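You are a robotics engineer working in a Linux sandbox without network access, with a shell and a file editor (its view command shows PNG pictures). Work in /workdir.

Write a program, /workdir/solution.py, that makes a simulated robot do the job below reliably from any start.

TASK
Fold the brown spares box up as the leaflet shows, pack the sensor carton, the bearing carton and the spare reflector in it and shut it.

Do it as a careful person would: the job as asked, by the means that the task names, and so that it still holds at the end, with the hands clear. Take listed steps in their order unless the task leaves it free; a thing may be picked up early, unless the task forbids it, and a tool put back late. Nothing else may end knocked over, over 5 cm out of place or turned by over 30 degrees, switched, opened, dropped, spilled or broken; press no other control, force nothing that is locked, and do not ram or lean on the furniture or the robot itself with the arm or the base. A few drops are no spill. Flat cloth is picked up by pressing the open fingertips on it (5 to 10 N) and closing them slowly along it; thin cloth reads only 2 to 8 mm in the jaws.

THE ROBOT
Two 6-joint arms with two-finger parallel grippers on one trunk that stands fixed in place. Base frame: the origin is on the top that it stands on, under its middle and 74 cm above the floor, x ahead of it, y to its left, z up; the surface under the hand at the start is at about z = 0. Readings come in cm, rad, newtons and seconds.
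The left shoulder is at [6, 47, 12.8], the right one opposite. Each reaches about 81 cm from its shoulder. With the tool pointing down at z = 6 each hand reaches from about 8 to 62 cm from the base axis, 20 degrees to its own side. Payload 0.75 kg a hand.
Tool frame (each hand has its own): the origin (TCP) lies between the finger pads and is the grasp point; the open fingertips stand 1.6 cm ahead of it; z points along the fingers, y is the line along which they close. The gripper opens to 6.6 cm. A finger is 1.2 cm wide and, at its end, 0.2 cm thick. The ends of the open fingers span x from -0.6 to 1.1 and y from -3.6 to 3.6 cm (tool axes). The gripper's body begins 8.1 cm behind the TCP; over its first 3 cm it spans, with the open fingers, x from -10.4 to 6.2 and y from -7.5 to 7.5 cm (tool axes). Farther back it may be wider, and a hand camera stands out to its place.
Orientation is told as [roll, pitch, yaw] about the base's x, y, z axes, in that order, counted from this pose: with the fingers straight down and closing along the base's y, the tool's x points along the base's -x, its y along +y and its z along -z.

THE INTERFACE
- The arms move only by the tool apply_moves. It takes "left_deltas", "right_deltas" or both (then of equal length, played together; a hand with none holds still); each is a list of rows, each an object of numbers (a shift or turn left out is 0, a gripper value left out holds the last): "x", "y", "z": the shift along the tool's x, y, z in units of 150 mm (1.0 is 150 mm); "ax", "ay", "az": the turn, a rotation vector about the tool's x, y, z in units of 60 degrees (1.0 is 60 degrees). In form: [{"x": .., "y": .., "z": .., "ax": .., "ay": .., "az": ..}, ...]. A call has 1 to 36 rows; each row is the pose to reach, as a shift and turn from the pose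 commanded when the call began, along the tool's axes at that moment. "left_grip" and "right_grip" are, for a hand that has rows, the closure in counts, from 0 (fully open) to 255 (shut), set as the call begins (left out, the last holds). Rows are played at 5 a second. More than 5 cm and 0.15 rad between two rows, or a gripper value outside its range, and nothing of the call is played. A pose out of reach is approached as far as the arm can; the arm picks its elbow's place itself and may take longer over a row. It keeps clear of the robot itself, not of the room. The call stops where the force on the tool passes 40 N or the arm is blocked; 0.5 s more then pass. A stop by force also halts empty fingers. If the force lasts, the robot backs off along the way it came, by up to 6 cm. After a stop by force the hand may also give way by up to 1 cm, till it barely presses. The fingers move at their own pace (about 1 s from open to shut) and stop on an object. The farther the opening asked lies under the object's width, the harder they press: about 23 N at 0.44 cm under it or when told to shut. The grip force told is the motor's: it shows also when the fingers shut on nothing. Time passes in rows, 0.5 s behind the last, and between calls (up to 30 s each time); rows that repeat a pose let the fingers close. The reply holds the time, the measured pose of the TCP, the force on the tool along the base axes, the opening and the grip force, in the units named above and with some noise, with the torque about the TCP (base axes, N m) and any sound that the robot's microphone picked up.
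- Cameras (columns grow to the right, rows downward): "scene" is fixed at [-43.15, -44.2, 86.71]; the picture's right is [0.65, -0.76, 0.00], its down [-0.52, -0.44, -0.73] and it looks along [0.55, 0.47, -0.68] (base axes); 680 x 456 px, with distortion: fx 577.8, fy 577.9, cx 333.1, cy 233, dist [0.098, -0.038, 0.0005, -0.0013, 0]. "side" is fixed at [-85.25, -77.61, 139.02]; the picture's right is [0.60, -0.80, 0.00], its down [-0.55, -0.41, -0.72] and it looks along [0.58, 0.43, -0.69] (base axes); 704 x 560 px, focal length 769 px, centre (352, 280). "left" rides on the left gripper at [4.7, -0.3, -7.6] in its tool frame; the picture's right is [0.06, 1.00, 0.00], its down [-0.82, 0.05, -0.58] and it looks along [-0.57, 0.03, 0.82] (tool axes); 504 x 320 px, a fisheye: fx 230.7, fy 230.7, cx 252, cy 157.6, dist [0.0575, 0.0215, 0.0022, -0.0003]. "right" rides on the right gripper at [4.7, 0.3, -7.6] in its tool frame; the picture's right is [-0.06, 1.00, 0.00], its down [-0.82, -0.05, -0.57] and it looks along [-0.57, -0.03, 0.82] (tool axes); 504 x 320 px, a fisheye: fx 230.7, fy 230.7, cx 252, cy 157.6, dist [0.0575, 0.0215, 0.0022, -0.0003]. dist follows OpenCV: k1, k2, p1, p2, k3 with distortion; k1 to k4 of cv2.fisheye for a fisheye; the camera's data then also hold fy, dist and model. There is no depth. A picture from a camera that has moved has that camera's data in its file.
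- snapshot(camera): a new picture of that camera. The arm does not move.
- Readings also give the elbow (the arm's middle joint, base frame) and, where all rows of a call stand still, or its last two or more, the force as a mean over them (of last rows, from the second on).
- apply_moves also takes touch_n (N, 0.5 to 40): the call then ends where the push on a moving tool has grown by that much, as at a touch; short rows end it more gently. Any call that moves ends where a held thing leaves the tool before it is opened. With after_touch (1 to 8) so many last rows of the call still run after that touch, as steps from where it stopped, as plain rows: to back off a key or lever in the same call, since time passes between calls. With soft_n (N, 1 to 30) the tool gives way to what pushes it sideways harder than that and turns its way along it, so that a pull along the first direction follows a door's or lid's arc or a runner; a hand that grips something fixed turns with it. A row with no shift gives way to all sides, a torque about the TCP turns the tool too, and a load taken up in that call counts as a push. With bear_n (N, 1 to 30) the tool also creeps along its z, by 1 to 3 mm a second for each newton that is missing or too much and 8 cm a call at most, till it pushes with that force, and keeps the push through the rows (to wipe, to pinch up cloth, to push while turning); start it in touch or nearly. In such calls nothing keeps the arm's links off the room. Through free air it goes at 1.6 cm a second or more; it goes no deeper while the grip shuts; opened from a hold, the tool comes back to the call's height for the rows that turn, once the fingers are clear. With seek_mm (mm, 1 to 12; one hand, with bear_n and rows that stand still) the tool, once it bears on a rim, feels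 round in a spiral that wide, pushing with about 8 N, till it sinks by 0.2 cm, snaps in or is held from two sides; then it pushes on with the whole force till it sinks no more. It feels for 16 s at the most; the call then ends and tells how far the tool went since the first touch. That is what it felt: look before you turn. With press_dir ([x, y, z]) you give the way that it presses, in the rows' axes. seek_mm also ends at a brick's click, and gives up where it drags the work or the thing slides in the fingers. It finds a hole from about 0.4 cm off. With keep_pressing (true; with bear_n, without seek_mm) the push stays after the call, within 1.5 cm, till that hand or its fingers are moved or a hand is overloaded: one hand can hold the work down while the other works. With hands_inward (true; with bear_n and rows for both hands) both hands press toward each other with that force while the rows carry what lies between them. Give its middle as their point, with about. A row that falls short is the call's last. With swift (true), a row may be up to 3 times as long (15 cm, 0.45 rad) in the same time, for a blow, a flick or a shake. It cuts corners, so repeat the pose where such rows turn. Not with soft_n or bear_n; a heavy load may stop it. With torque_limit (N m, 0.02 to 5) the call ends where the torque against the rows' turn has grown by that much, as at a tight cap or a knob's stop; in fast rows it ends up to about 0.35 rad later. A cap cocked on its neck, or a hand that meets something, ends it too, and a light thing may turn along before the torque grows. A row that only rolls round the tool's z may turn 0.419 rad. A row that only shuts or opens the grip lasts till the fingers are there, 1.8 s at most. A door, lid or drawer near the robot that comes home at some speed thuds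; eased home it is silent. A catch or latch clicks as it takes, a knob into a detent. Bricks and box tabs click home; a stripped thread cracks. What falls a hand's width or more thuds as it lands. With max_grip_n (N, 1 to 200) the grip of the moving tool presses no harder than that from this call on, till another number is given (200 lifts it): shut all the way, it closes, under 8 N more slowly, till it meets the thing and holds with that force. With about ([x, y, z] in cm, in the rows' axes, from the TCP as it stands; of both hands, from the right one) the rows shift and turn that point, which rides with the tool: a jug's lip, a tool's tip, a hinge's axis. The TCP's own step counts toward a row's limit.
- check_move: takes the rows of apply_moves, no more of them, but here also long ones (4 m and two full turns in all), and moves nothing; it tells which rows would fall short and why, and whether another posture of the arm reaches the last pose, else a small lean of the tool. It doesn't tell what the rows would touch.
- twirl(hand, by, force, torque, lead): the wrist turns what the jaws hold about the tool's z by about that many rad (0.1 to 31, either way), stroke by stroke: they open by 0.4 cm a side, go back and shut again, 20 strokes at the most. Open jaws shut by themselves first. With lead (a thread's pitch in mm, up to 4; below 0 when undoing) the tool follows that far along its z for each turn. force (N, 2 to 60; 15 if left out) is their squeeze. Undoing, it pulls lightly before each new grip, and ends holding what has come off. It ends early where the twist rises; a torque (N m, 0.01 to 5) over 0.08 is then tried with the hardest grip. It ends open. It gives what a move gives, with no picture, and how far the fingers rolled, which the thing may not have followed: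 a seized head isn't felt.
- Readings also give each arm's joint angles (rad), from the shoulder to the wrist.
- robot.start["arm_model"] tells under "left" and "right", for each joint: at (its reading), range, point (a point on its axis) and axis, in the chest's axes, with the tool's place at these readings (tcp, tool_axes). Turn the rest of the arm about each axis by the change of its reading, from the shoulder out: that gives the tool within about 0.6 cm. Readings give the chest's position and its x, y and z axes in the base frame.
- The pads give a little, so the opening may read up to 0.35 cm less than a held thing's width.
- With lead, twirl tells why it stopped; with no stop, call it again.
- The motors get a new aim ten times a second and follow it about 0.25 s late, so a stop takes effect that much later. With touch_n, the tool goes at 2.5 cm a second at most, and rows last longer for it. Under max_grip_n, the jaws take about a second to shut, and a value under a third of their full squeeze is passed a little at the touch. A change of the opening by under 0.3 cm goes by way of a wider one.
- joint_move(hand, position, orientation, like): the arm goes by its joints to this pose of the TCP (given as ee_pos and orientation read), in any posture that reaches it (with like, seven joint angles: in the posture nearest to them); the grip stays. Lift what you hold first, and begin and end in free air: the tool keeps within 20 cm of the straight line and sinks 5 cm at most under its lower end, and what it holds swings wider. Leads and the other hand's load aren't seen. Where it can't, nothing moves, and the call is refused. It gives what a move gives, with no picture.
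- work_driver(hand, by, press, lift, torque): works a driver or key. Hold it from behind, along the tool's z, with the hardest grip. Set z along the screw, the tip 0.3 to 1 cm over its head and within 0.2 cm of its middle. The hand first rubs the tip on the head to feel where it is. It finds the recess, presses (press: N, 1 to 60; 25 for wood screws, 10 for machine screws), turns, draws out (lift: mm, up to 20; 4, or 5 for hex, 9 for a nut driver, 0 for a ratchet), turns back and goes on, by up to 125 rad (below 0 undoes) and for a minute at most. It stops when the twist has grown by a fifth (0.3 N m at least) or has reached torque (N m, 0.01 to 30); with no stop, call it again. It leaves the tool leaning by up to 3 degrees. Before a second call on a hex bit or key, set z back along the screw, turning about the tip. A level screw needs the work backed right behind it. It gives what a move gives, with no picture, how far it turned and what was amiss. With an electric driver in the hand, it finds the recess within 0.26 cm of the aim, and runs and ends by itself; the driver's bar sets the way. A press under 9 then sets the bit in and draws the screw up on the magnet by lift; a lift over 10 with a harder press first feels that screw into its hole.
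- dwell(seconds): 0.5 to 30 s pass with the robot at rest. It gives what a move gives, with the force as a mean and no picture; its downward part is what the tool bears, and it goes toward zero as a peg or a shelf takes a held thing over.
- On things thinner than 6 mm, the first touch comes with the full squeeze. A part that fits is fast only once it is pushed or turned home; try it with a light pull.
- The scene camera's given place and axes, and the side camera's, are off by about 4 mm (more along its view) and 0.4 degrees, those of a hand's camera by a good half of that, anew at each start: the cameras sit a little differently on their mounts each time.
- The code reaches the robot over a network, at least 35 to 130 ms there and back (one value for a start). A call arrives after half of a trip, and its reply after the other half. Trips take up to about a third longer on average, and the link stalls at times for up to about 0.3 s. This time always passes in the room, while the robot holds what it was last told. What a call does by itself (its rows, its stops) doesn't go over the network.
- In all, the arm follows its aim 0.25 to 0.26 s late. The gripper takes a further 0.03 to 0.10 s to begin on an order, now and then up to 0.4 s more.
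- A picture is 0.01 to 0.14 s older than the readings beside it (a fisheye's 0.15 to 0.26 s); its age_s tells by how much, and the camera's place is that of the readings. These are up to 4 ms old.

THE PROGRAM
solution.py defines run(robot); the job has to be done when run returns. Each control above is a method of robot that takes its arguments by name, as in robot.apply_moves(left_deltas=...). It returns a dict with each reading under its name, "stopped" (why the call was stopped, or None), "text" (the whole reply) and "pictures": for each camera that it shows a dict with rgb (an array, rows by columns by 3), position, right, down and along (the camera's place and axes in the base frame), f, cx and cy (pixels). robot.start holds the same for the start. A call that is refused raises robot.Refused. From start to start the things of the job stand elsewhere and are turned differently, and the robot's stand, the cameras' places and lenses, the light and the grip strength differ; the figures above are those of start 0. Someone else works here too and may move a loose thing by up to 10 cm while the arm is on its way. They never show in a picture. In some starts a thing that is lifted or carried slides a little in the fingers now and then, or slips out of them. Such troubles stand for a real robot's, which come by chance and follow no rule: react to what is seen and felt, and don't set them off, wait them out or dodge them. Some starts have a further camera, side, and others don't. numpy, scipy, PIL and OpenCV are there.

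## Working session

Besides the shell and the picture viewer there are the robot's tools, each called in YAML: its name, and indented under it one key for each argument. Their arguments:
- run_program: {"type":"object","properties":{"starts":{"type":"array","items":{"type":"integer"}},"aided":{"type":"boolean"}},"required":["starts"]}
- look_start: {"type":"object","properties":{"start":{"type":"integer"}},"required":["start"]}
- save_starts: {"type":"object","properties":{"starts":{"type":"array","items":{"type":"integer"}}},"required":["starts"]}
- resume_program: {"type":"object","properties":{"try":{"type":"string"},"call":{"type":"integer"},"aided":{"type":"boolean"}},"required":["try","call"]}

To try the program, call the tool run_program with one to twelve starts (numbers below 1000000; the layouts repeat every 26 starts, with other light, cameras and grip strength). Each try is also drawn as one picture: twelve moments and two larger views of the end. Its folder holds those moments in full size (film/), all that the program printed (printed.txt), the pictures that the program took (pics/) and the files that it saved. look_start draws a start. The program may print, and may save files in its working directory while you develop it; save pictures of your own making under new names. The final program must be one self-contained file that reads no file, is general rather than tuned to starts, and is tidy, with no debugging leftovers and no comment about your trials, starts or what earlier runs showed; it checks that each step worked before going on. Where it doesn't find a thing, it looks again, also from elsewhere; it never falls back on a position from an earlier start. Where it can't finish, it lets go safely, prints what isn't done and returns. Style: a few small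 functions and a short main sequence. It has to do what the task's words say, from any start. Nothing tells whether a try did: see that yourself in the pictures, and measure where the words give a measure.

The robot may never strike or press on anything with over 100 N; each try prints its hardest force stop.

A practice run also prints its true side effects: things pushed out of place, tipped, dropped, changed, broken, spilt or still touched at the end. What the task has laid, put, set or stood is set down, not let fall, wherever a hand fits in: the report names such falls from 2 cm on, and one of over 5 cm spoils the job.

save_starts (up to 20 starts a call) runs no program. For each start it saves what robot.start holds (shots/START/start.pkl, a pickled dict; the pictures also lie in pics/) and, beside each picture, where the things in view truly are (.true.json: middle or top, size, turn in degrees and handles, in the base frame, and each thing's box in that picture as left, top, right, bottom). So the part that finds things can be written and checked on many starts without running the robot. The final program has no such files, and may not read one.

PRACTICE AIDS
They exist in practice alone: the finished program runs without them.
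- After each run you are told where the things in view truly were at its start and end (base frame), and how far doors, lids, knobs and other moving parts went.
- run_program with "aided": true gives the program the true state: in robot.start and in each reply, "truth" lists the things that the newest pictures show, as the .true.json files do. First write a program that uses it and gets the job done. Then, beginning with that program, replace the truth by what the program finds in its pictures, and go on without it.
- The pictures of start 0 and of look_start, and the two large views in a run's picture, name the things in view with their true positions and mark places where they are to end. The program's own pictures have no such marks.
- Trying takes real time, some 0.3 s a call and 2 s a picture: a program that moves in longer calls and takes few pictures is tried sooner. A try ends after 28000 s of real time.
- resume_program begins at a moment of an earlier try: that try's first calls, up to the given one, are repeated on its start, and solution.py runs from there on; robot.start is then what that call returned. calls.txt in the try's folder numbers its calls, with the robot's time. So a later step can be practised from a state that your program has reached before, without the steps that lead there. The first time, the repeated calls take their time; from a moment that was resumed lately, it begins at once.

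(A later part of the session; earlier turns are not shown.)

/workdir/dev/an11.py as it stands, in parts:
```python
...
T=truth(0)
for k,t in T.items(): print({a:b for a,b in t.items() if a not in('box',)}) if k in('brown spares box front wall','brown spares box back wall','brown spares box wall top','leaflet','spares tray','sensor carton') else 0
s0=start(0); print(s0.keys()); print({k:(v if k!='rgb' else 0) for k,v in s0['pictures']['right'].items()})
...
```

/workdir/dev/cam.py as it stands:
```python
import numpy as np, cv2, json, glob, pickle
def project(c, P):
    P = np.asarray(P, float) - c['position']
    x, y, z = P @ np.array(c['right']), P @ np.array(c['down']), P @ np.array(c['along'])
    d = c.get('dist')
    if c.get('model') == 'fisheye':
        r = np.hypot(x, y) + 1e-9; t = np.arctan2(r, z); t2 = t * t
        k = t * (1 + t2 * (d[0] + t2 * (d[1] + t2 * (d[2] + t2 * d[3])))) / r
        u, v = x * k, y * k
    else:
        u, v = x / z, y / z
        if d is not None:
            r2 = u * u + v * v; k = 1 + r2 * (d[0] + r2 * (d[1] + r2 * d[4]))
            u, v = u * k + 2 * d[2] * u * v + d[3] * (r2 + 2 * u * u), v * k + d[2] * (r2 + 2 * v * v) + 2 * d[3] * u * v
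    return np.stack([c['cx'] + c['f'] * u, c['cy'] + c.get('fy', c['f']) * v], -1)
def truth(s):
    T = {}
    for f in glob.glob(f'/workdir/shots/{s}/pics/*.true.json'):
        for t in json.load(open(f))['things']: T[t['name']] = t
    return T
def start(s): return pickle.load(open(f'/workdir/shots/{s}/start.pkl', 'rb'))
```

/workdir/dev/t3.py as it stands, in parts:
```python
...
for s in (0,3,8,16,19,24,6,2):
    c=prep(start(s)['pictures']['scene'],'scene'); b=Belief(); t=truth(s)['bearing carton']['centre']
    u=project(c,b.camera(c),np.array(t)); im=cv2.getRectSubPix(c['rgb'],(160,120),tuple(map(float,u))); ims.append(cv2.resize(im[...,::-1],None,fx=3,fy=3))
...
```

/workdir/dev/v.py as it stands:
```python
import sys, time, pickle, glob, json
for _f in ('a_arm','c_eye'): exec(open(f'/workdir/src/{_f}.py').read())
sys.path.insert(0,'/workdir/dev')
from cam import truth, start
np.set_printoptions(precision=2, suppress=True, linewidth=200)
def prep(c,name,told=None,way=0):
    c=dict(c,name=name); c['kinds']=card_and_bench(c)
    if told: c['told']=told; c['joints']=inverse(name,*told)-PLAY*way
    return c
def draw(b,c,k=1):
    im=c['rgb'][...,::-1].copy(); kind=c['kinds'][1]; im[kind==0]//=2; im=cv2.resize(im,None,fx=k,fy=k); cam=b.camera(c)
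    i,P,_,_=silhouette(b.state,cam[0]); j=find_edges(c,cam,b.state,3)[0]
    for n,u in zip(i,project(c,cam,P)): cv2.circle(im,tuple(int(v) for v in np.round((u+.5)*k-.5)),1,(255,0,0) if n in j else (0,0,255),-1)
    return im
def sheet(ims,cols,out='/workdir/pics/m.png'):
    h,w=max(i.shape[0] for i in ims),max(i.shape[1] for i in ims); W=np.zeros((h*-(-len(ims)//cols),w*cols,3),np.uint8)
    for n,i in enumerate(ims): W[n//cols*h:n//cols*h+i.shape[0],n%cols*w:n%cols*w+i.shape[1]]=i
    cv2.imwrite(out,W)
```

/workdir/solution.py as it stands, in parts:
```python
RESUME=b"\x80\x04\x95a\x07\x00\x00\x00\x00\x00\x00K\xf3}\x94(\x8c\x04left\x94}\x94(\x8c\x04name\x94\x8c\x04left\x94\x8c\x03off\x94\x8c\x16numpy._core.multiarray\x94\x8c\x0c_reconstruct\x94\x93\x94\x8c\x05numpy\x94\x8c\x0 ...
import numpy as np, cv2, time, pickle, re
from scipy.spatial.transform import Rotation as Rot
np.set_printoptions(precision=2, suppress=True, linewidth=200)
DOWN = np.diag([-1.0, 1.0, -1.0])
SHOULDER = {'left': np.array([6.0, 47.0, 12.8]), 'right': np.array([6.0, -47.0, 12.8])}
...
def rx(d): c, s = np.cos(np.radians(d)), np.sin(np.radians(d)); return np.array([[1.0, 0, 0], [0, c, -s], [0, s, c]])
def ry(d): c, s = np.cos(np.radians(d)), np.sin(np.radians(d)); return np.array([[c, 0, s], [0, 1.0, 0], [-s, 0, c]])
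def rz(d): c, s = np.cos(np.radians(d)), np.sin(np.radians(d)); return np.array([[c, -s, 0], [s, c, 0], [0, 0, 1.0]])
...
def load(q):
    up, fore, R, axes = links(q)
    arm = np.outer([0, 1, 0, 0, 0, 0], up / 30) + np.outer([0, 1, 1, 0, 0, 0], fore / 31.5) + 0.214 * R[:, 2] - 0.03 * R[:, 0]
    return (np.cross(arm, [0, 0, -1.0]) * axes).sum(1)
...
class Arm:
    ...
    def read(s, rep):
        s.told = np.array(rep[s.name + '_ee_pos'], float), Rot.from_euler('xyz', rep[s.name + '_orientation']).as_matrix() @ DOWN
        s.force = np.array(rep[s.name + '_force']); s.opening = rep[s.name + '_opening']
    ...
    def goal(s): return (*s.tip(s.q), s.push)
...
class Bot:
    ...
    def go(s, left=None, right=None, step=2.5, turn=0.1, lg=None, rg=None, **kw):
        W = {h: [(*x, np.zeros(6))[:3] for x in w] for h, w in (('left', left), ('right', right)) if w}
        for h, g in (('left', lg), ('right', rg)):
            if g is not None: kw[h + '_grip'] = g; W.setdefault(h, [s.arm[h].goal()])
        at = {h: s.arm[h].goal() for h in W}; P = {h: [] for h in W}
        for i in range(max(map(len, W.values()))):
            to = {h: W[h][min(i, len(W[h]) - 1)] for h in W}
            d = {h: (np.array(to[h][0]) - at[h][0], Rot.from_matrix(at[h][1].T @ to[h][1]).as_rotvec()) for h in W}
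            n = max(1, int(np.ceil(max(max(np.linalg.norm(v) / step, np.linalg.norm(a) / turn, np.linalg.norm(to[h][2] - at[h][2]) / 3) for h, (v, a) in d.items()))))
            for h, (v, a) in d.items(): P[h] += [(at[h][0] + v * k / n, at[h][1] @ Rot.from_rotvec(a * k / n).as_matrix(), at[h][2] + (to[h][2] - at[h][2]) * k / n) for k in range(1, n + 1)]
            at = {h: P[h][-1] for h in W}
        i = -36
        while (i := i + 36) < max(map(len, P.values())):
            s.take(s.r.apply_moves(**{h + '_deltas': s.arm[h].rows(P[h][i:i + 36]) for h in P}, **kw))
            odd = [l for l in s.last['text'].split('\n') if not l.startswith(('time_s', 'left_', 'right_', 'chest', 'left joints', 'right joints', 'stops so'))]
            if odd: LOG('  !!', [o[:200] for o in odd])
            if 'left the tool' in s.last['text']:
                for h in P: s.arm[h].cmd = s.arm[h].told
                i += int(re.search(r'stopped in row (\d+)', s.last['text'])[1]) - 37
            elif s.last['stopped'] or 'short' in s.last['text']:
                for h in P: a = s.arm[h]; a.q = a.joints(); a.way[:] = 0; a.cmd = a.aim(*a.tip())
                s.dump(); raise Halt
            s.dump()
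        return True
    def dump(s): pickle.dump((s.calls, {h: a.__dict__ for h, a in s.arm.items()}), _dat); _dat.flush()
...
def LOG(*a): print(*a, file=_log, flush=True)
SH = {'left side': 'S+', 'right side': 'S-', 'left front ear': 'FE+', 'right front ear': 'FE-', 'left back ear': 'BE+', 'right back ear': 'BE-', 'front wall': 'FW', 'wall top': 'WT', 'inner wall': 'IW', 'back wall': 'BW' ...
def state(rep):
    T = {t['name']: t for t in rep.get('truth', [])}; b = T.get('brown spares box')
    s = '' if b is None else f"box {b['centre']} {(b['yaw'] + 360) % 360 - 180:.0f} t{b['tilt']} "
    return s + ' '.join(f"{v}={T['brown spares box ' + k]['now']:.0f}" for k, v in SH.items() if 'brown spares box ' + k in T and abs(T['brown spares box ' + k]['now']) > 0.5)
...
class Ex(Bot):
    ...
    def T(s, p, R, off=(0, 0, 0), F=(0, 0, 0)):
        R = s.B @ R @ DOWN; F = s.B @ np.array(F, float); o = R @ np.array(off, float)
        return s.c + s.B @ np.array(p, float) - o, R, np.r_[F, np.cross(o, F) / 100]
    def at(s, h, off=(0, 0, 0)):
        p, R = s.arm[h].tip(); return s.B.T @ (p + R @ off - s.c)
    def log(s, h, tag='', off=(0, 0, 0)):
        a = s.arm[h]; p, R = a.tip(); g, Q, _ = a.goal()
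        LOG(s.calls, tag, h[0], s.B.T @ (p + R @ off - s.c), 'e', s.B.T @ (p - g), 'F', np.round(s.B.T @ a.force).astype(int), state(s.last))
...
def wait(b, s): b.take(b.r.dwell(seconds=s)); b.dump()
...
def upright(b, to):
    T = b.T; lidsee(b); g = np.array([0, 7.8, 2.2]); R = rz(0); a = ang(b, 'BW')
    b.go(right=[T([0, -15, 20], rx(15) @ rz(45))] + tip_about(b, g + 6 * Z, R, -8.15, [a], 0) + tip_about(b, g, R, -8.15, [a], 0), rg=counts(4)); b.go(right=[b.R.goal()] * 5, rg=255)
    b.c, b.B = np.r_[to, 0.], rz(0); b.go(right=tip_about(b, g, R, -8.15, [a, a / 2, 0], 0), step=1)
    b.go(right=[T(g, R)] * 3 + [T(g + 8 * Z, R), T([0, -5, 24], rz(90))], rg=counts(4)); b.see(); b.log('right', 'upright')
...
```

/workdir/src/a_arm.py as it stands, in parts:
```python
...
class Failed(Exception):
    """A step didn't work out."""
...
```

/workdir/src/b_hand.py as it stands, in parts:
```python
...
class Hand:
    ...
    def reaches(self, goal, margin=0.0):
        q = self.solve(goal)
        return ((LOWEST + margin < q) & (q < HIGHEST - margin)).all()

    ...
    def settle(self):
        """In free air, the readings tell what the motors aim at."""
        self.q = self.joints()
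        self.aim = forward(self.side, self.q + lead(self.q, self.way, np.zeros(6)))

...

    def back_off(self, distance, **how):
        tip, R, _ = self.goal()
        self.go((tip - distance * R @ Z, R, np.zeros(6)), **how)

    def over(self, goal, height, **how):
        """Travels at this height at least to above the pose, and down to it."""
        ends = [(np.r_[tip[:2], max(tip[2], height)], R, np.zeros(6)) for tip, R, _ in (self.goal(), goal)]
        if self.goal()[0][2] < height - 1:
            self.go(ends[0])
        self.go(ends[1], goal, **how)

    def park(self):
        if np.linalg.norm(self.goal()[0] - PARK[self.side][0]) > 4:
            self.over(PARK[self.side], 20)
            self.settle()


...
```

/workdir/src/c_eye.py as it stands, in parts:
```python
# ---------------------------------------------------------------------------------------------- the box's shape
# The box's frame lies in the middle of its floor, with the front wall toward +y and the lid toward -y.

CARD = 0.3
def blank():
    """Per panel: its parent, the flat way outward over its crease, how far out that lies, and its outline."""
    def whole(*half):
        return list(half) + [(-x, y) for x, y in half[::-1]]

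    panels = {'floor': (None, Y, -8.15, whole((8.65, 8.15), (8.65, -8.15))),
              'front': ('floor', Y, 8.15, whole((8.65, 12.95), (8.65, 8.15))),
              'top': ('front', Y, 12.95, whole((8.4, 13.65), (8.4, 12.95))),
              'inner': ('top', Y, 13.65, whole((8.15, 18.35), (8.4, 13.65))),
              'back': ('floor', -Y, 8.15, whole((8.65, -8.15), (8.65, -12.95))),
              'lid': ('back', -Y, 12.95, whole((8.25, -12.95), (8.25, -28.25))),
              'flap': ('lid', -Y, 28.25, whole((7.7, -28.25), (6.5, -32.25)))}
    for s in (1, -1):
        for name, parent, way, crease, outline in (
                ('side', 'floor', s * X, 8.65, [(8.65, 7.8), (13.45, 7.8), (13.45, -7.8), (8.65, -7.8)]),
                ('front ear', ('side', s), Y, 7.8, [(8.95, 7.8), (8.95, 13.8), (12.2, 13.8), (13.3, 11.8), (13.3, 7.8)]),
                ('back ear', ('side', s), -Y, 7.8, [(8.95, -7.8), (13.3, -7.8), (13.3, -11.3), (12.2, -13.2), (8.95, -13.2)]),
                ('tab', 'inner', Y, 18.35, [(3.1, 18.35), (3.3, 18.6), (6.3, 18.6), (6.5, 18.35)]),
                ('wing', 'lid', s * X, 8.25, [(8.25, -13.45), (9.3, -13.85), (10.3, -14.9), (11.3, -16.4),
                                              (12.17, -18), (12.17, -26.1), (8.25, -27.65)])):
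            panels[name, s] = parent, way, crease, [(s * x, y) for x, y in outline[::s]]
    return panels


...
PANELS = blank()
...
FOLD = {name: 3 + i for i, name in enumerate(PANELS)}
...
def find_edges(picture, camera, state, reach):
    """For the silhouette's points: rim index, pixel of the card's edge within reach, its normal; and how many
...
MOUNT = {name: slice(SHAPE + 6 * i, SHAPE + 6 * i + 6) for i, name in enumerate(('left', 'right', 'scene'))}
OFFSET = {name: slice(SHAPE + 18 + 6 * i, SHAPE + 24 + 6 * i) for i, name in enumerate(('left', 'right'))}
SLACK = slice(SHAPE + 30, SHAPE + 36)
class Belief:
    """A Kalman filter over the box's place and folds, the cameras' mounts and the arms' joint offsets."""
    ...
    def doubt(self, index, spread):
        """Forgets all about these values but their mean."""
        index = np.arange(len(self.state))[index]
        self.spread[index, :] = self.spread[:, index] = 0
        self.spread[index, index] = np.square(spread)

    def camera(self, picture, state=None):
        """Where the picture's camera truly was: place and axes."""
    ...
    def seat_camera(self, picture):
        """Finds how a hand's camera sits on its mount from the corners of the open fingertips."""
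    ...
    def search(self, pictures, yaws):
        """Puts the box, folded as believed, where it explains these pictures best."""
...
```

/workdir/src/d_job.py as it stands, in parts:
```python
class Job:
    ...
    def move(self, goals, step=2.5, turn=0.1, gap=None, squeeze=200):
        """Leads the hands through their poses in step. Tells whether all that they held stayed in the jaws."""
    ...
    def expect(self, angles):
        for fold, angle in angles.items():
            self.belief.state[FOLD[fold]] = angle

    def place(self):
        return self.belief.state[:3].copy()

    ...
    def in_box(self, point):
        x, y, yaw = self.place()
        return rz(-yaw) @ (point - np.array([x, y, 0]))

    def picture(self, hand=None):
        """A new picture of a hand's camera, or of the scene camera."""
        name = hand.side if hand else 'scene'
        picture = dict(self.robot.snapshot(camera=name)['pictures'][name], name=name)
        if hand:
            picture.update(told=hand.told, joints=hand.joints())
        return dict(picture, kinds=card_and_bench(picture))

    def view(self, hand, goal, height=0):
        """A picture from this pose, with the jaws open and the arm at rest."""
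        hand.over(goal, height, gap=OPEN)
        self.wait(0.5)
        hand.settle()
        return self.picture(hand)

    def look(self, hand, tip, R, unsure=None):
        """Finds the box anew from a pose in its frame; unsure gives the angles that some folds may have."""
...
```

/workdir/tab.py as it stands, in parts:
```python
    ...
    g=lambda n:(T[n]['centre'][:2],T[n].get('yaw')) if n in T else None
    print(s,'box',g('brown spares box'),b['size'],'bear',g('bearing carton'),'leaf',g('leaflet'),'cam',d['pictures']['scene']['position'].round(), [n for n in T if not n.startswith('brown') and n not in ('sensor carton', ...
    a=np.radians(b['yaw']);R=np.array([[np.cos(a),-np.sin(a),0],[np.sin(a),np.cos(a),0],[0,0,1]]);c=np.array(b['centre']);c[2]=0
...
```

```bash
cd /workdir/src && sed -i "s/'back': ('floor', -Y, 8.15/'back': (None, -Y, 8.15/" c_eye.py && cat > e_fold.py <<'E'
# ---------------------------------------------------------------------------------------------- getting ready
# Work places (x, y, yaw) at which both arms reach the part of the box that is being worked on.

FLAT_PLACE, EAR_PLACE, FRONT_PLACE = (16.5, -17.5, 0), (20.2, -16.8, 0), (18, -13, 0)
LID_PLACE, PACK_PLACE = (17, 1, 0), (19.5, -6.5, 0)
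SIDES, WINGS = [('side', 1), ('side', -1)], [('wing', 1), ('wing', -1)]
EARS = [('front ear', 1), ('back ear', 1), ('back ear', -1), ('front ear', -1)]
ANY_ANGLE = np.arange(0, 101, 4)


def find_blank(job):
    """Finds the flat blank with the scene camera, or else with the help of the right hand's camera."""
    belief, pictures = job.belief, [job.picture()]
    belief.state[:3] = FLAT_PLACE
    for y in (-28, -12, None):
        state, spread = belief.state.copy(), belief.spread.copy()
        belief.search(pictures, np.arange(-180, 180, 5))
        belief.doubt(slice(0, 3), [1.5, 1.5, 5])
        agree, share = belief.fit(pictures)
        if agree > 50 and share > 0.75:
            return
        belief.state, belief.spread = state, spread
        if y:
            pictures = [job.view(job.right, pose([18, y, 24], rz(90)), 20), job.picture()]
    raise Failed('the blank was not found')


def calibrate(job, views):
    """Learns the joint offsets and camera mounts from pictures of the blank, which must lie still meanwhile."""
    find_blank(job)
    belief = job.belief
    state, spread = belief.state.copy(), belief.spread.copy()
    shares = []
    for hand in job.right, job.left:
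        pictures = [job.view(hand, goal) for goal in views[hand.side]]
        hand.park()
        if not belief.state[MOUNT[hand.side]].any():
            any(belief.seat_camera(picture) for picture in pictures)
        shares += [belief.fit([picture], (40, 28, 16, 8, 4, 3))[1] for picture in pictures]
    scene = job.picture()
    found, _, _, wrong = find_edges(scene, belief.camera(scene), belief.state, 2)
    if min(shares) > 0.65 and wrong < 0.2 * len(found):
        return True
    belief.state, belief.spread = state, spread


def is_at(job, place, within=(1.2, 1.2, 4)):
    return (np.abs(job.place() - place) < within).all()


def slide_blank(job):
    """Slides the flat blank to its work place under a fingertip of each hand."""
    job.left.park()
    job.look(job.right, np.array([2, -2, 15]), rz(90))
    if is_at(job, FLAT_PLACE):
        return True
    start, end = job.place(), np.array(FLAT_PLACE)
    front = min(([-6, 16], [0, 16], [6, 16], [11, 11]), key=lambda p: np.linalg.norm(job.at([*p, 0])[0] - [20, 5, 0]))
    back = max(([0, -7], [6, -7]), key=lambda p: -abs(job.at([*p, 0])[0][0] - 19))
    spots = {job.left: np.r_[front, CARD], job.right: np.r_[back, CARD]}
    lean = {job.right: rx(5), job.left: next((rx(-a) for a in (5, 12, 20) if all(
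        job.left.reaches(pose(job.at(spots[job.left] + 8 * Z, place=p)[0], rx(-a)), 0.15) for p in (start, end))), rx(-28))}

    def on(hand, share, height=0, force=0):
        here, ahead = (job.at(spots[hand], place=start + s * (end - start))[0] for s in (share, share + 0.01))
        pull = (ahead - here) / (np.linalg.norm(ahead - here) + 1e-3) * (share > 0)
        return pose(here + height * Z, lean[hand], push=force * (0.4 * pull - Z))

    job.right.go(on(job.right, 0, 8), gap=0)
    job.left.go(on(job.left, 0, 8), gap=0)
    job.move({hand: [on(hand, 0, 1)] for hand in spots})
    job.move({hand: [on(hand, 0, 0, 1), on(hand, 0, 0, 5)] for hand in spots}, step=0.4)
    job.move({hand: [on(hand, share, 0, 5) for share in np.linspace(0.1, 1, 10)] for hand in spots}, step=0.7)
    job.move({hand: [on(hand, 1, 0), on(hand, 1, 8)] for hand in spots})
    job.belief.state[:3] = end


# ---------------------------------------------------------------------------------------------- folding

def look_at_floor(job, unsure=()):
    job.look(job.right, np.array([0, -3, 15]), rz(90), dict.fromkeys(unsure, ANY_ANGLE))


def look_at_lid(job, unsure=()):
    job.look(job.right, np.array([0, -23, 13]), rz(90), dict.fromkeys(unsure, ANY_ANGLE))


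def hold_down(job, hand, spot, R, force):
    """Presses the shut fingertips on a spot of the box."""
    hand.over(job.at(spot + Z, R), spot[2] + 9, gap=0)
    hand.go(job.at(spot, R, push=-2 * Z), job.at(spot, R, push=-force * Z), step=0.4)


class Pinch:
    """The right hand astride a crease on the bench: its inner finger holds the card down, the outer one folds."""

    def __init__(self, job, fold, inset):
        _, self.out, crease, outline = PANELS[fold]
        self.job, self.hand, self.inner = job, job.right, -1 if self.out[0] < 0 else 1
        self.length = (np.array(outline) @ self.out[:2]).max() - crease
        self.foot, self.level = (crease - inset) * self.out - 22 * Y * (fold in WINGS) + CARD * Z, 0

    def pose(self, roll, gap, down=0.0, inward=0.0, shift=0):
        R = rz(np.degrees(np.arctan2(self.out[1], self.out[0]))) @ ry(self.level - roll) @ rz(90 * self.inner)
        return self.job.at(self.foot + shift, R, self.inner * gap / 2, -down * Z - inward * self.out)

    def finger(self, which):
        return self.job.in_box(self.hand.tip(which * self.inner))

    def seat(self, gap):
        """Feels for the bench with the outer finger, then presses the inner one on the card beside it."""
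        hand, beyond = self.hand, gap * self.out - CARD * Z
        hand.go(*(self.pose(-7, -gap, shift=beyond + height * Z) for height in (7, 1)), gap=gap, squeeze=9)
        hand.settle()
        hand.go(self.pose(-7, -gap, 3, shift=beyond), step=0.4)
        bench = self.finger(-1)[2]
        self.foot[2] = bench + CARD
        hand.go(self.pose(0, gap, shift=0.3 * Z), self.pose(0, gap), self.pose(0, gap, 12), step=0.3)
        self.foot = self.finger(1)
        for gain in 1, 0.7:
            self.level += gain * np.degrees((self.finger(-1)[2] - bench) / gap)
            hand.go(self.pose(0, gap, 12), turn=0.02)

    def stroke(self, rest, give, squeeze, roll, wide):
        """Nips the flap that stands at the angle rest and rolls it up. Tells whether it stayed in the jaws."""
        hand, clamp = self.hand, rest > 33
        gap = 0.8 if clamp else self.length * cos(rest) + 0.6
        least = max(gap - give, 0)
        hand.go(*(self.pose(0, g, 12) for g in np.linspace(wide, gap, int((wide - gap) / 1.2) + 3)),
                *[self.pose(0, gap, 12, 3)] * 3, gap=least, squeeze=squeeze)
        gap = hand.gap
        if gap < least + 0.1:
            return False
        hand.go(*(self.pose(a, gap, 12, 3) for a in np.r_[0, np.linspace(0, roll, 8)]), turn=0.06)
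        self.job.wait(8 if clamp else 4)
        gap = hand.gap
        if gap < least + 0.1:
            return False
        if clamp:
            hand.go(*(self.pose(a, gap, 8) for a in np.linspace(roll, 0, 6)))
            roll = 0
        hand.go(*(self.pose(roll, g, 6) for g in np.linspace(gap, wide, int((wide - gap) / 1.2) + 2)), gap=wide, squeeze=squeeze)
        hand.go(*(self.pose(a, wide, 6) for a in np.linspace(roll, 0, 4)[1:]), self.pose(0, wide, 0 if clamp else 12))
        return True

    def leave(self, wide):
        tip, R, _ = self.hand.goal()
        self.hand.go(*[(tip + 0.5 * Z, R, np.zeros(6))] * 3, self.pose(0, wide, shift=7 * Z - self.out), gap=wide)


def fold_up(job, fold):
    """Folds up a panel that lies on the bench, in ever larger strokes, since it springs back after each."""
    (look_at_floor if fold in SIDES else look_at_lid)(job, [fold])
    if job.angle(fold) > 64:
        return True
    pinch = Pinch(job, fold, 1.0)
    wide = min(OPEN, pinch.length + 2)
    pinch.seat(wide)
    for rest, give, squeeze, roll in (0, 1, 9, 13), (5, 2, 9, 44), (23, 2, 14, 44), (39, 1, 20, 42 if fold in WINGS else 50):
        if job.angle(fold) < {0: 14, 5: 18, 23: 34, 39: 90}[rest] and not pinch.stroke(rest, give, squeeze, roll, wide):
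            break
    else:
        job.expect({fold: 76})
    pinch.leave(wide)


def sharpen_wing(job, fold):
    """Bends a raised wing far over, so that it springs back to upright."""
    look_at_lid(job, [fold])
    pinch, hand, roll = Pinch(job, fold, 4.0), job.right, 40
    hand.go(pinch.pose(0, OPEN, shift=7 * Z), pinch.pose(0, OPEN, shift=0.6 * Z), gap=OPEN)
    hand.settle()
    hand.go(pinch.pose(0, OPEN, 3), pinch.pose(0, OPEN, 19), step=0.3)
    pinch.foot[2] = pinch.finger(1)[2]
    hand.go(*(pinch.pose(0, gap, 19) for gap in (5.6, 4.5, 4.5)),
            *(pinch.pose(a, 4.5, 19, 2) for a in np.linspace(0, roll, 8)), gap=4.5)
    for gap in np.linspace(4.5, 2.45, 6)[1:]:
        hand.go(*[pinch.pose(roll, gap, 19, 3.5)] * 3, gap=gap)
    job.wait(8)
    bent = hand.squeeze > 2
    for gap, share in zip(np.linspace(2.45, OPEN, 6)[1:], (1, 1, 0.8, 0.5, 0)):
        hand.go(pinch.pose(share * roll, gap, 8), gap=gap)
    hand.go(pinch.pose(0, OPEN, shift=0.5 * Z), pinch.pose(0, OPEN, shift=7 * Z))
    job.expect({fold: 84})
    look_at_lid(job, [fold])
    return bent and job.angle(fold) > 78


def carry(job, place):
    """Slides the box to a work place by its far side."""
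    if not is_at(job, place):
        grip, R = np.array([8.9, 0, 2.8]), ry(6) @ rz(90)
        job.right.over(job.at(grip, R), 9, gap=3.5)
        job.right.grip(0)
        job.right.go(job.at(grip, R, place=place), step=1, turn=0.05)
        job.belief.state[:3] = place
        job.right.grip(3.5)
        look_at_floor(job)
    return is_at(job, place)


def fold_ear(job, fold):
    """Clamps an ear and twists it inward, while the left hand holds the blank down."""
    look_at_floor(job, [fold])
    if job.angle(fold) > 64:
        return True
    hand, sx, sy = job.right, fold[1], PANELS[fold][1][1]
    spot = np.array([7 if fold == EARS[-1] else -6.5, 16.5, 0.4])
    if np.linalg.norm(job.in_box(job.left.tip()) - spot) > 3:
        hand.go(job.at([0, -8, 14], rz(60)))
        hold_down(job, job.left, spot, rx(-30), 10)

    def on(angle, height=0, down=1):
        tip = [sx * (8.65 - 3.5 * sin(angle)), sy * (7.8 + 3.5 * cos(angle)), 2.6 + height]
        return job.at(tip, rz(sx * sy * (angle - 90)), push=-down * Z)

    if sx * sy > 0:
        hand.go(job.at([0, -2, 11], rz(0)))
    hand.go(on(job.angle(fold), 5, 0), on(job.angle(fold), 0, 0), gap=4)
    hand.grip(0)
    if hand.gap < 0.1:
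        raise Failed('the ear was missed')
    hand.go(*(on(angle) for angle in np.linspace(job.angle(fold), 150, 16)))
    job.wait(8)
    hand.go(*(on(angle) for angle in np.linspace(150, 88, 5)))
    hand.go(*[on(88, 0, 0)] * 3, on(88, 6, 0), gap=3)
    job.expect({fold: 88})


def tipped(job, grip, crease, angle, down=0.0, place=None):
    """The pose of a hand that holds the box at grip, when the box is tipped about a crease of its floor."""
    hinge = np.array([0, crease, CARD / 2])
    return job.at(hinge + rx(angle) @ (grip - hinge), rx(angle), push=-down * min(1, 0.3 + abs(angle) / 15) * Z, place=place)


def crease_front(job):
    """Breaks the front wall's crease by tipping the box forward onto it."""
    job.left.park()
    look_at_floor(job, ['front'])
    if job.angle('front') > 15:
        return True
    hand, grip = job.right, np.array([-5.15, 7.8, 2.6])
    hand.over(job.at(grip), 9, gap=3)
    hand.grip(0)
    hand.go(*(tipped(job, grip, 8.15, angle, 5) for angle in np.linspace(0, -45, 10)))
    job.wait(8)
    hand.go(*(tipped(job, grip, 8.15, angle, 3) for angle in np.linspace(-40, 0, 9)))
    hand.go(*[job.at(grip)] * 3, job.at(grip + 7 * Z), gap=3)
    job.expect({'front': 23})


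def spoke(angle):
    """The direction that rises by this angle from the box's +y."""
    return np.array([0, cos(angle), sin(angle)])


def roll_front(job):
    """Raises the front wall, rolls its top and the inner wall over the ears and squeezes them together."""
    hand, clicks = job.left, job.clicks
    job.right.over(job.at([0, -12, 12], rx(28) @ rz(90)), 12)
    job.look(hand, np.array([0, 20, 16]), rx(-10) @ rz(-90), {'front': ANY_ANGLE})
    hand.go(job.at([0, 24, 14], rx(-28)), gap=0)
    hold_down(job, job.right, np.array([0, -3.8, 0.4]), rx(28) @ rz(90), 12)

    def finger(tip, lean, gap, push=(0, 0, 0)):
        return job.at(tip, rx(-lean), -gap / 2, push)

    foot, top, rim = np.array([[0, 8.15, 0.15], [0, 8.1, 4.95], [0, 7.45, 4.95]])
    hand.go(finger([0, 19.3, 7], 28, 0), finger([0, 17.5, 2.6], 28, 0))
    hand.go(*(finger(foot + 8.6 * spoke(a), 28, 0, 2 * spoke(a + 90) - cos(a) * spoke(a))
              for a in np.linspace(18, 85, 8)), step=0.8)
    job.expect({'front': 50})
    hand.go(*(finger(foot + 8.7 * spoke(88), 28, gap, -2 * Y) for gap in (0, 1.2, 2.3, 2.3)), gap=2.3)
    hand.go(*(finger(top + 4 * spoke(a), 28, 2.3, 5 * spoke(a + 90) - Y) for a in (100, 115, 130, 142, 154)), step=0.5)
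    hand.go(*(finger(top + 1.7 * spoke(a) + 0.15 * Z, 28, -2.3, -force * Z - 2 * Y)
              for a, force in ((158, 10), (168, 13), (180, 16)) for _ in range(6)), step=0.5)
    job.right.go(job.at([0, -5, 9], rx(28) @ rz(90)), job.at([0, -15, 15], rx(10) @ rz(90)))
    job.wait(5)
    hand.go(*[finger(top - 1.7 * Y + 0.15 * Z, 2, -2.3, -15 * Z - Y)] * 3)
    hand.go(finger(top + 3.9 * spoke(164), 2, 2.3, -5 * Z - Y), step=0.3)
    hand.go(*(finger(top + 3.9 * spoke(164), 2, gap, -5 * Z - Y) for gap in (3.4, 4.4, 5.2, 5.2)), gap=5.2)
    for angles in (175, 190), (200, 210), (220, 230), (240, 250):
        gaps = [1.1 - 3.3 * cos(a) + 0.6 * (a < 195) for a in angles]
        hand.go(*(finger(rim + 3.3 * spoke(a), 4, gap, -5 * Z) for a, gap in zip(angles, gaps)), step=0.4, gap=gaps[-1])
    hand.go(*(finger([0, 8.3 - gap, 1.4], 2, gap, -3 * Z) for gap in (1.6, 1.2, 1.1, 1.1)), gap=0)
    for _ in range(10):
        job.wait(3)
        if hand.gap < 0.92:
            break
    job.wait(8)
    hand.go(*[job.at([0, 7.9, 1.6], rx(-2))] * 3, job.at([0, 7.9, 7], rx(-2)), gap=2.5)
    job.expect({'front': 90, 'top': 80, 'inner': 100, **dict.fromkeys(SIDES + EARS, 89)})
    hand.go(job.at([0, 7.6, 7], rx(-10) @ rz(-90)), gap=0)
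    hand.settle()
    for force in 3, 8, 14:
        if job.clicks < clicks + 2:
            hand.go(*[job.at([0, 7.6, 5.1], rx(-10) @ rz(-90), push=-force * Z)] * 5, step=0.4)
    hand.go(job.at([0, 8, 10], rx(-10) @ rz(-90)))
    hand.park()
    return job.clicks >= clicks + 2


FRONT_GRIP = np.array([0, 7.8, 2.2])


def grip_front(job):
    """Takes the finished front wall in the right hand."""
    hand, angle = job.right, job.angle('floor')
    hand.go(tipped(job, FRONT_GRIP + 7 * Z, -8.15, angle), tipped(job, FRONT_GRIP, -8.15, angle), gap=4)
    hand.grip(0, rows=5)
    if not 0.5 < hand.gap < 1.4:
        raise Failed('the front wall was missed')


def fold_back(job):
    """Folds the back wall by standing the box on it, and leaves the box propped up with its lid on the bench."""
    hand = job.right
    job.left.park()
    look_at_floor(job)
    grip_front(job)
    hand.go(*(tipped(job, FRONT_GRIP, -8.15, angle, 4) for angle in np.linspace(job.angle('floor'), 30, 6)))
    hand.go(tipped(job, FRONT_GRIP, -8.15, 30, 1), tipped(job, FRONT_GRIP, -8.15, 30, 1, LID_PLACE), step=1)
    job.belief.state[:3] = LID_PLACE
    job.expect({'floor': 36, 'back': 0})
    hand.go(*(tipped(job, FRONT_GRIP, -8.15, angle, 4) for angle in np.linspace(30, 94, 8)))
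    job.wait(8)
    hand.go(*(tipped(job, FRONT_GRIP, -8.15, angle, 1) for angle in (80, 65, 52, 42)))
    hand.grip(4)
    hand.back_off(6)
    hand.go(job.at([0, -20, 17], rz(90)))
    job.left.go(job.at([0, 16, 7], rx(-28)), job.at([0, 6.1, 4.5], rx(-28)), gap=0)
    look_at_lid(job, ['floor'])
    return job.angle('floor') > 22


def set_upright(job):
    """Stands the box on its floor at the packing place."""
    hand = job.right
    look_at_lid(job)
    hand.go(job.at([0, -15, 20], rx(15) @ rz(45)))
    job.left.go(job.at([0, 20, 10], rx(-28)))
    job.left.park()
    grip_front(job)
    hand.go(*(tipped(job, FRONT_GRIP, -8.15, angle, 0, PACK_PLACE) for angle in np.linspace(job.angle('floor'), 0, 4)), step=1)
    job.belief.state[:3] = PACK_PLACE
    job.expect({'floor': 0, 'back': 35})
    hand.grip(4)
    look_at_floor(job, ['back'])
    return True


def shut_lid(job):
    """Swings the lid over with the right hand while the left one steadies the box and then tucks the flap in."""
    left, right, lean = job.left, job.right, rx(28) @ rz(90)
    foot, hinge = np.array([[0, -8.15, 0.15], [0, -8.15, 4.95]])

    def on_lid(angle):
        return job.at(hinge + 8 * spoke(90 - angle) + 0.5 * spoke(180 - angle), lean, push=3 * spoke(-angle))

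    left.park()
    look_at_floor(job, ['back'])
    right.go(job.at([0, -12, 24], rz(90)), job.at([0, -22, 24], rz(90)), gap=0)
    hold_down(job, left, np.array([0, 7.9, 5.05]), rx(-30), 7)
    right.go(*(job.at([0, -27, z], rx(10) @ rz(90)) for z in (20, 9)))
    right.go(*(job.at(foot + 20.8 * spoke(180 - a) - 2.5 * Z, rx(a / 3.2) @ rz(90)) for a in (40, 50, 60, 70, 80, 88)),
             job.at(hinge + 8 * Z - 0.7 * Y, lean), step=1)
    right.go(*(on_lid(a) for a in range(10, 51, 10)), step=0.5)
    left.go(job.at([0, 11, 8], rx(-30)), step=1)
    right.go(*(on_lid(a) for a in (60, 70, 74)), step=0.5)
    left.go(*(job.at([0, y, 7.2], rx(-30)) for y in (8.5, 7.6, 6.8, 6.8)), step=0.4)
    right.go(on_lid(80), on_lid(84), step=0.3)
    left.go(job.at([0, 10, 8], rx(-30)), step=0.4)
    right.go(on_lid(88), on_lid(91), job.at(hinge + 8 * Y + 0.3 * Z, lean, push=-5 * Z), step=0.3)
    job.wait(8)
    right.go(job.at([0, 0, 7], lean), step=0.4)
    job.expect({'back': 89, 'lid': 90, 'flap': 89, **dict.fromkeys(WINGS, 89)})
    left.park()
    look_at_floor(job, ['lid'])
    return job.angle('lid') > 84


E
cat > g_main.py <<'E'
# ---------------------------------------------------------------------------------------------- the job

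FIRST_VIEWS = {'right': [pose([17, -22, 15], rz(90)), pose([14, -16, 15], rz(10))],
               'left': [pose([18, 2, 15], rx(-10) @ rz(-90)), pose([16, -3, 15], rx(-22) @ rz(-10))]}
MORE_VIEWS = {'right': [pose([22, -18, 14], rz(165)), pose([23, -14, 6], ry(-30) @ rz(90)),
                        pose([11, -22, 6], ry(30) @ rz(90)), pose([22, -14, 12], rz(-60))],
              'left': [pose([22, -2, 12], rx(-10) @ rz(-165)), pose([16, -7, 7], rx(-5) @ rz(-30)),
                       pose([15, -2, 8], rx(-28))]}


def let_go(job):
    """Opens the hands, draws them back and parks them."""
    for hand in job.left, job.right:
        for retreat in (lambda: hand.back_off(0.6), lambda: hand.grip(min(hand.gap + 1.5, OPEN) * (hand.gap > 0.1)),
                        lambda: hand.back_off(6), hand.settle, hand.park):
            try:
                retreat()
            except (Failed, job.robot.Refused):
                continue


def persist(job, step, *arguments):
    """Repeats a step till it finds its work done, and tells whether it came to that."""
    for _ in range(7):
        try:
            if step(job, *arguments):
                return True
        except (Failed, job.robot.Refused):
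            let_go(job)
    return False


def clear_hands(job):
    job.left.park()
    job.right.park()
    return True


STEPS = [('finding the blank', clear_hands), ('finding the blank', calibrate, FIRST_VIEWS),
         ('placing the blank', slide_blank), ('placing the blank', calibrate, MORE_VIEWS),
         ('the sides', fold_up, SIDES[0]), ('the sides', carry, EAR_PLACE),
         ('the sides', fold_up, SIDES[1]), ('the ears', carry, EAR_PLACE),
         *(('the ears', fold_ear, ear) for ear in EARS),
         ('the front wall', crease_front), ('the front wall', carry, FRONT_PLACE), ('the front wall', roll_front),
         ('the back wall', fold_back),
         *(('the wings', step, wing) for wing in WINGS for step in (fold_up, sharpen_wing)),
         ('the flap', fold_up, 'flap'), ('packing', set_upright),
         *((f'packing the {name}', pack, name) for name in SPARES),
         ('shutting the lid', shut_lid), ('clearing the hands', clear_hands)]


def run(robot):
    job = Job(robot)
    for i, (_, *step) in enumerate(STEPS):
        if not persist(job, *step):
            let_go(job)
            print('Not done:', ', '.join(dict.fromkeys(name for name, *_ in STEPS[i:])))
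            return
E
cat > f_pack.py <<'E'
SPARES = {}
E
cat > z_dev.py <<'E'


# ======== development add-on
import pickle, sys, time, traceback
np.set_printoptions(precision=2, suppress=True, linewidth=250)
_log = open('log.txt', 'w'); _dat = open('dat.pkl', 'wb'); _lk = open('looks.pkl', 'wb')
def LOG(*a): print(*a, file=_log, flush=True)
SH = {'left side': ('S+', ('side', 1)), 'right side': ('S-', ('side', -1)), 'left front ear': ('FE+', ('front ear', 1)), 'right front ear': ('FE-', ('front ear', -1)), 'left back ear': ('BE+', ('back ear', 1)), 'right back ear': ('BE-', ('back ear', -1)), 'front wall': ('FW', 'front'), 'wall top': ('WT', 'top'), 'inner wall': ('IW', 'inner'), 'back wall': ('BW', 'back'), 'lid': ('LID', 'lid'), 'left lid wing': ('W+', ('wing', 1)), 'right lid wing': ('W-', ('wing', -1)), 'lid flap': ('FL', 'flap')}
class D: calls = 0; T = {}; shown = {}; box = None; job = None; items = {}
def note(rep):
    for t in rep.get('truth') or []:
        if t['name'][17:] in SH and 'now' in t: D.T[SH[t['name'][17:]][0]] = t['now']
        elif t['name'] == 'brown spares box':
            yaw = t['yaw'] % 360 - 180; D.T['t'] = t['tilt']; D.box = np.r_[t['centre'][:2] + (rz(yaw) @ Y)[:2] * 8.15 * (1 - cos(t['tilt'])) * (1 if D.T.get('FW', 0) > 80 else -1), yaw]
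        elif t['name'] in ('sensor carton', 'bearing carton', 'spare reflector'): D.items[t['name']] = (*t['centre'], t['yaw'], t['tilt'])
class Proxy:
    def __init__(s, r): s.r, s.start, s.Refused = r, r.start, r.Refused; note(r.start)
    def __getattr__(s, n):
        def f(**k):
            fr = [x for x in traceback.extract_stack()[:-1] if x.name not in ('go', 'move', 'wait', 'over', 'grip', 'back_off', '<lambda>', '<listcomp>')][-1]
            try: rep = getattr(s.r, n)(**k)
            except s.Refused as e: LOG('!! REFUSED', fr.name, fr.lineno, e); raise
            D.calls += 1; note(rep); D.at = f'{fr.name}:{fr.lineno}'
            if n == 'apply_moves': D.hands = [h for h in ('left', 'right') if h + '_deltas' in k]
            return rep
        return f
_take = Job.take
def take(s, rep):
    _take(s, rep); o = []
    for h in getattr(D, 'hands', []):
        a = getattr(s, h); B = rz(-s.place()[2]); f = lambda v, n=1: ','.join(f'{x:.{n}f}' for x in v)
        o.append(f"{h[0]} {f(s.in_box(a.tip()))} e{f(B @ (a.tip() - a.goal()[0]))} F{f(B @ rep[h + '_force'], 0)} w{a.gap:.2f}/{a.squeeze:.0f}")
    if D.box is not None and np.abs((D.box - D.shown.get('box', 0)) / [.25, .25, 1.5]).max() > 1: o.append('box ' + ','.join(f'{x:.1f}' for x in D.box)); D.shown['box'] = D.box
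    for k, v in D.T.items():
        if abs(v - D.shown.get(k, 0)) > 1.6: o.append(f'{k}={v:.0f}'); D.shown[k] = v
    for k, v in D.items.items():
        if np.abs((np.array(v) - D.shown.get(k, 0)) / [.3, .3, .3, 4, 4]).max() > 1: o.append(f'{k[:3]}{v}'.replace(' ', '')); D.shown[k] = np.array(v)
    LOG(' ', D.calls, D.at, *o)
    for l in rep['text'].split('\n'):
        if l and not l.startswith(('time_s', 'left_', 'right_', 'chest', 'left joints', 'right joints', 'stops so')): LOG('!!', D.calls, D.at, l[:130])
    return rep
Job.take = take
_pic = Job.picture
def pic(s, hand=None):
    p = _pic(s, hand); p['call'] = D.calls; p['way'] = hand.way.copy() if hand else None; p['true'] = (D.box, dict(D.T), dict(D.items))
    pickle.dump(('pic', {k: cv2.imencode('.png', v)[1] if k == 'rgb' else v for k, v in p.items() if k != 'kinds'}, s.belief.state.copy()), _lk); _lk.flush()
    return p
Job.picture = pic
_fit = Belief.fit
def fit(s, pictures, *a):
    D.fit = r = _fit(s, pictures, *a)
    if sys._getframe(1).f_code.co_name != 'track': LOG('C', pictures[0]['name'], r[0], round(r[1], 2), s.state[:3] - (0 if D.box is None else D.box), (s.state[OFFSET.get(pictures[0]['name'], SLACK)] * 1000).round(), (s.state[SLACK] * 1000).round())
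    return r
Belief.fit = fit
_track = Belief.track
def track(s, pictures, unsure):
    pickle.dump(('track', [p['call'] for p in pictures], unsure, s.state.copy(), s.spread.copy()), _lk); _lk.flush()
    ok = _track(s, pictures, unsure); T = dict(D.T); T['BW'] = T.get('BW', 0) - T.get('t', 0)
    LOG('V', D.calls, 'ok' if ok else 'LOST', D.fit[0], round(D.fit[1], 2), s.state[:3].round(1), '' if D.box is None else (s.state[:3] - D.box).round(1), *(f'{n}={s.state[FOLD[k]]:.0f}' + (f'/{T.get(n, 0):.0f}' if D.T else '') for n, k in [*SH.values(), ('t', 'floor')] if k in unsure or D.T and abs(s.state[FOLD[k]] - T.get(n, 0)) > 4))
    return ok
Belief.track = track
_init = Failed.__init__
def finit(s, *a): LOG('!! FAILED', D.calls, *[str(x)[:60] for x in a], [f'{x.name}:{x.lineno}' for x in traceback.extract_stack()[-5:-1]]); _init(s, *a)
Failed.__init__ = finit
def run(robot):
    D.job = job = Job(Proxy(robot)); first = 0
    if RESUME:
        first, D.calls, job.belief.state, job.belief.spread, hands, extra, D.T = pickle.loads(RESUME); job.__dict__.update(extra); D.shown = dict(D.T)
        for h, d in zip((job.left, job.right), hands): h.__dict__.update(d)
    if 'experiment' in globals(): return experiment(job)
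    for i, (name, *step) in list(enumerate(STEPS + [('end', lambda job: True)]))[first:]:
        pickle.dump((i, D.calls, job.belief.state, job.belief.spread, [{k: v for k, v in h.__dict__.items() if k != 'job'} for h in (job.left, job.right)], {k: v for k, v in job.__dict__.items() if k not in ('robot', 'belief', 'left', 'right')}, D.T), _dat); _dat.flush()
        LOG('#', i, D.calls, step[0].__name__, str(step[1:])[:20], time.strftime('%H:%M:%S'))
        if i >= UNTIL: return
        if not persist(job, *step):
            LOG('## GAVE UP'); let_go(job); print('Not done:', name); return
E
cat > ../mk <<'E'
#!/usr/bin/env python3
"""mk [final] | mk UNTIL [RUNFOLDER STEP] [+exp]"""
import sys,pickle,glob
a=[x for x in sys.argv[1:] if x[0]!='+']; src=''.join(open(f).read() for f in sorted(glob.glob('/workdir/src/[a-y]_*.py')))
if a[:1]!=['final']:
    res=None
    if len(a)>1:
        f=open(glob.glob(f'/workdir/runs/{a[1]}')[0]+'/dat.pkl','rb')
        while True:
            d=pickle.load(f)
            if d[0]==int(a[2]): res=pickle.dumps(d); print('resume at call',d[1]); break
    src+=open('/workdir/src/z_dev.py').read()+''.join(open(f'/workdir/dev/{x[1:]}.py').read() for x in sys.argv[1:] if x[0]=='+')+f'UNTIL={a[0] if a else 99}\nRESUME={res!r}\n'
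open('/workdir/solution.py','w').write(src); compile(src,'s','exec')
E
chmod +x ../mk; cat > ../L <<'E'
#!/bin/bash
# L RUNGLOB [regex] : summary lines of logs (default: everything but per-call lines)
for d in /workdir/runs/$1; do echo "== $(basename $d)"; grep -E "${2:-^[^ ]}" $d/log.txt | cut -c1-${W:-170} | tail -${N:-70}; done
E
cat > ../C <<'E'
#!/bin/bash
# C RUNGLOB FROM TO : log lines between two calls
awk -v a=$2 -v b=$3 '/^  /{n=$1} n>=a&&n<=b' /workdir/runs/$1/log.txt | cut -c1-${W:-170} | head -${N:-90}
E
chmod +x ../L ../C; cd ..
./mk 8
```

```text
(no output)
```

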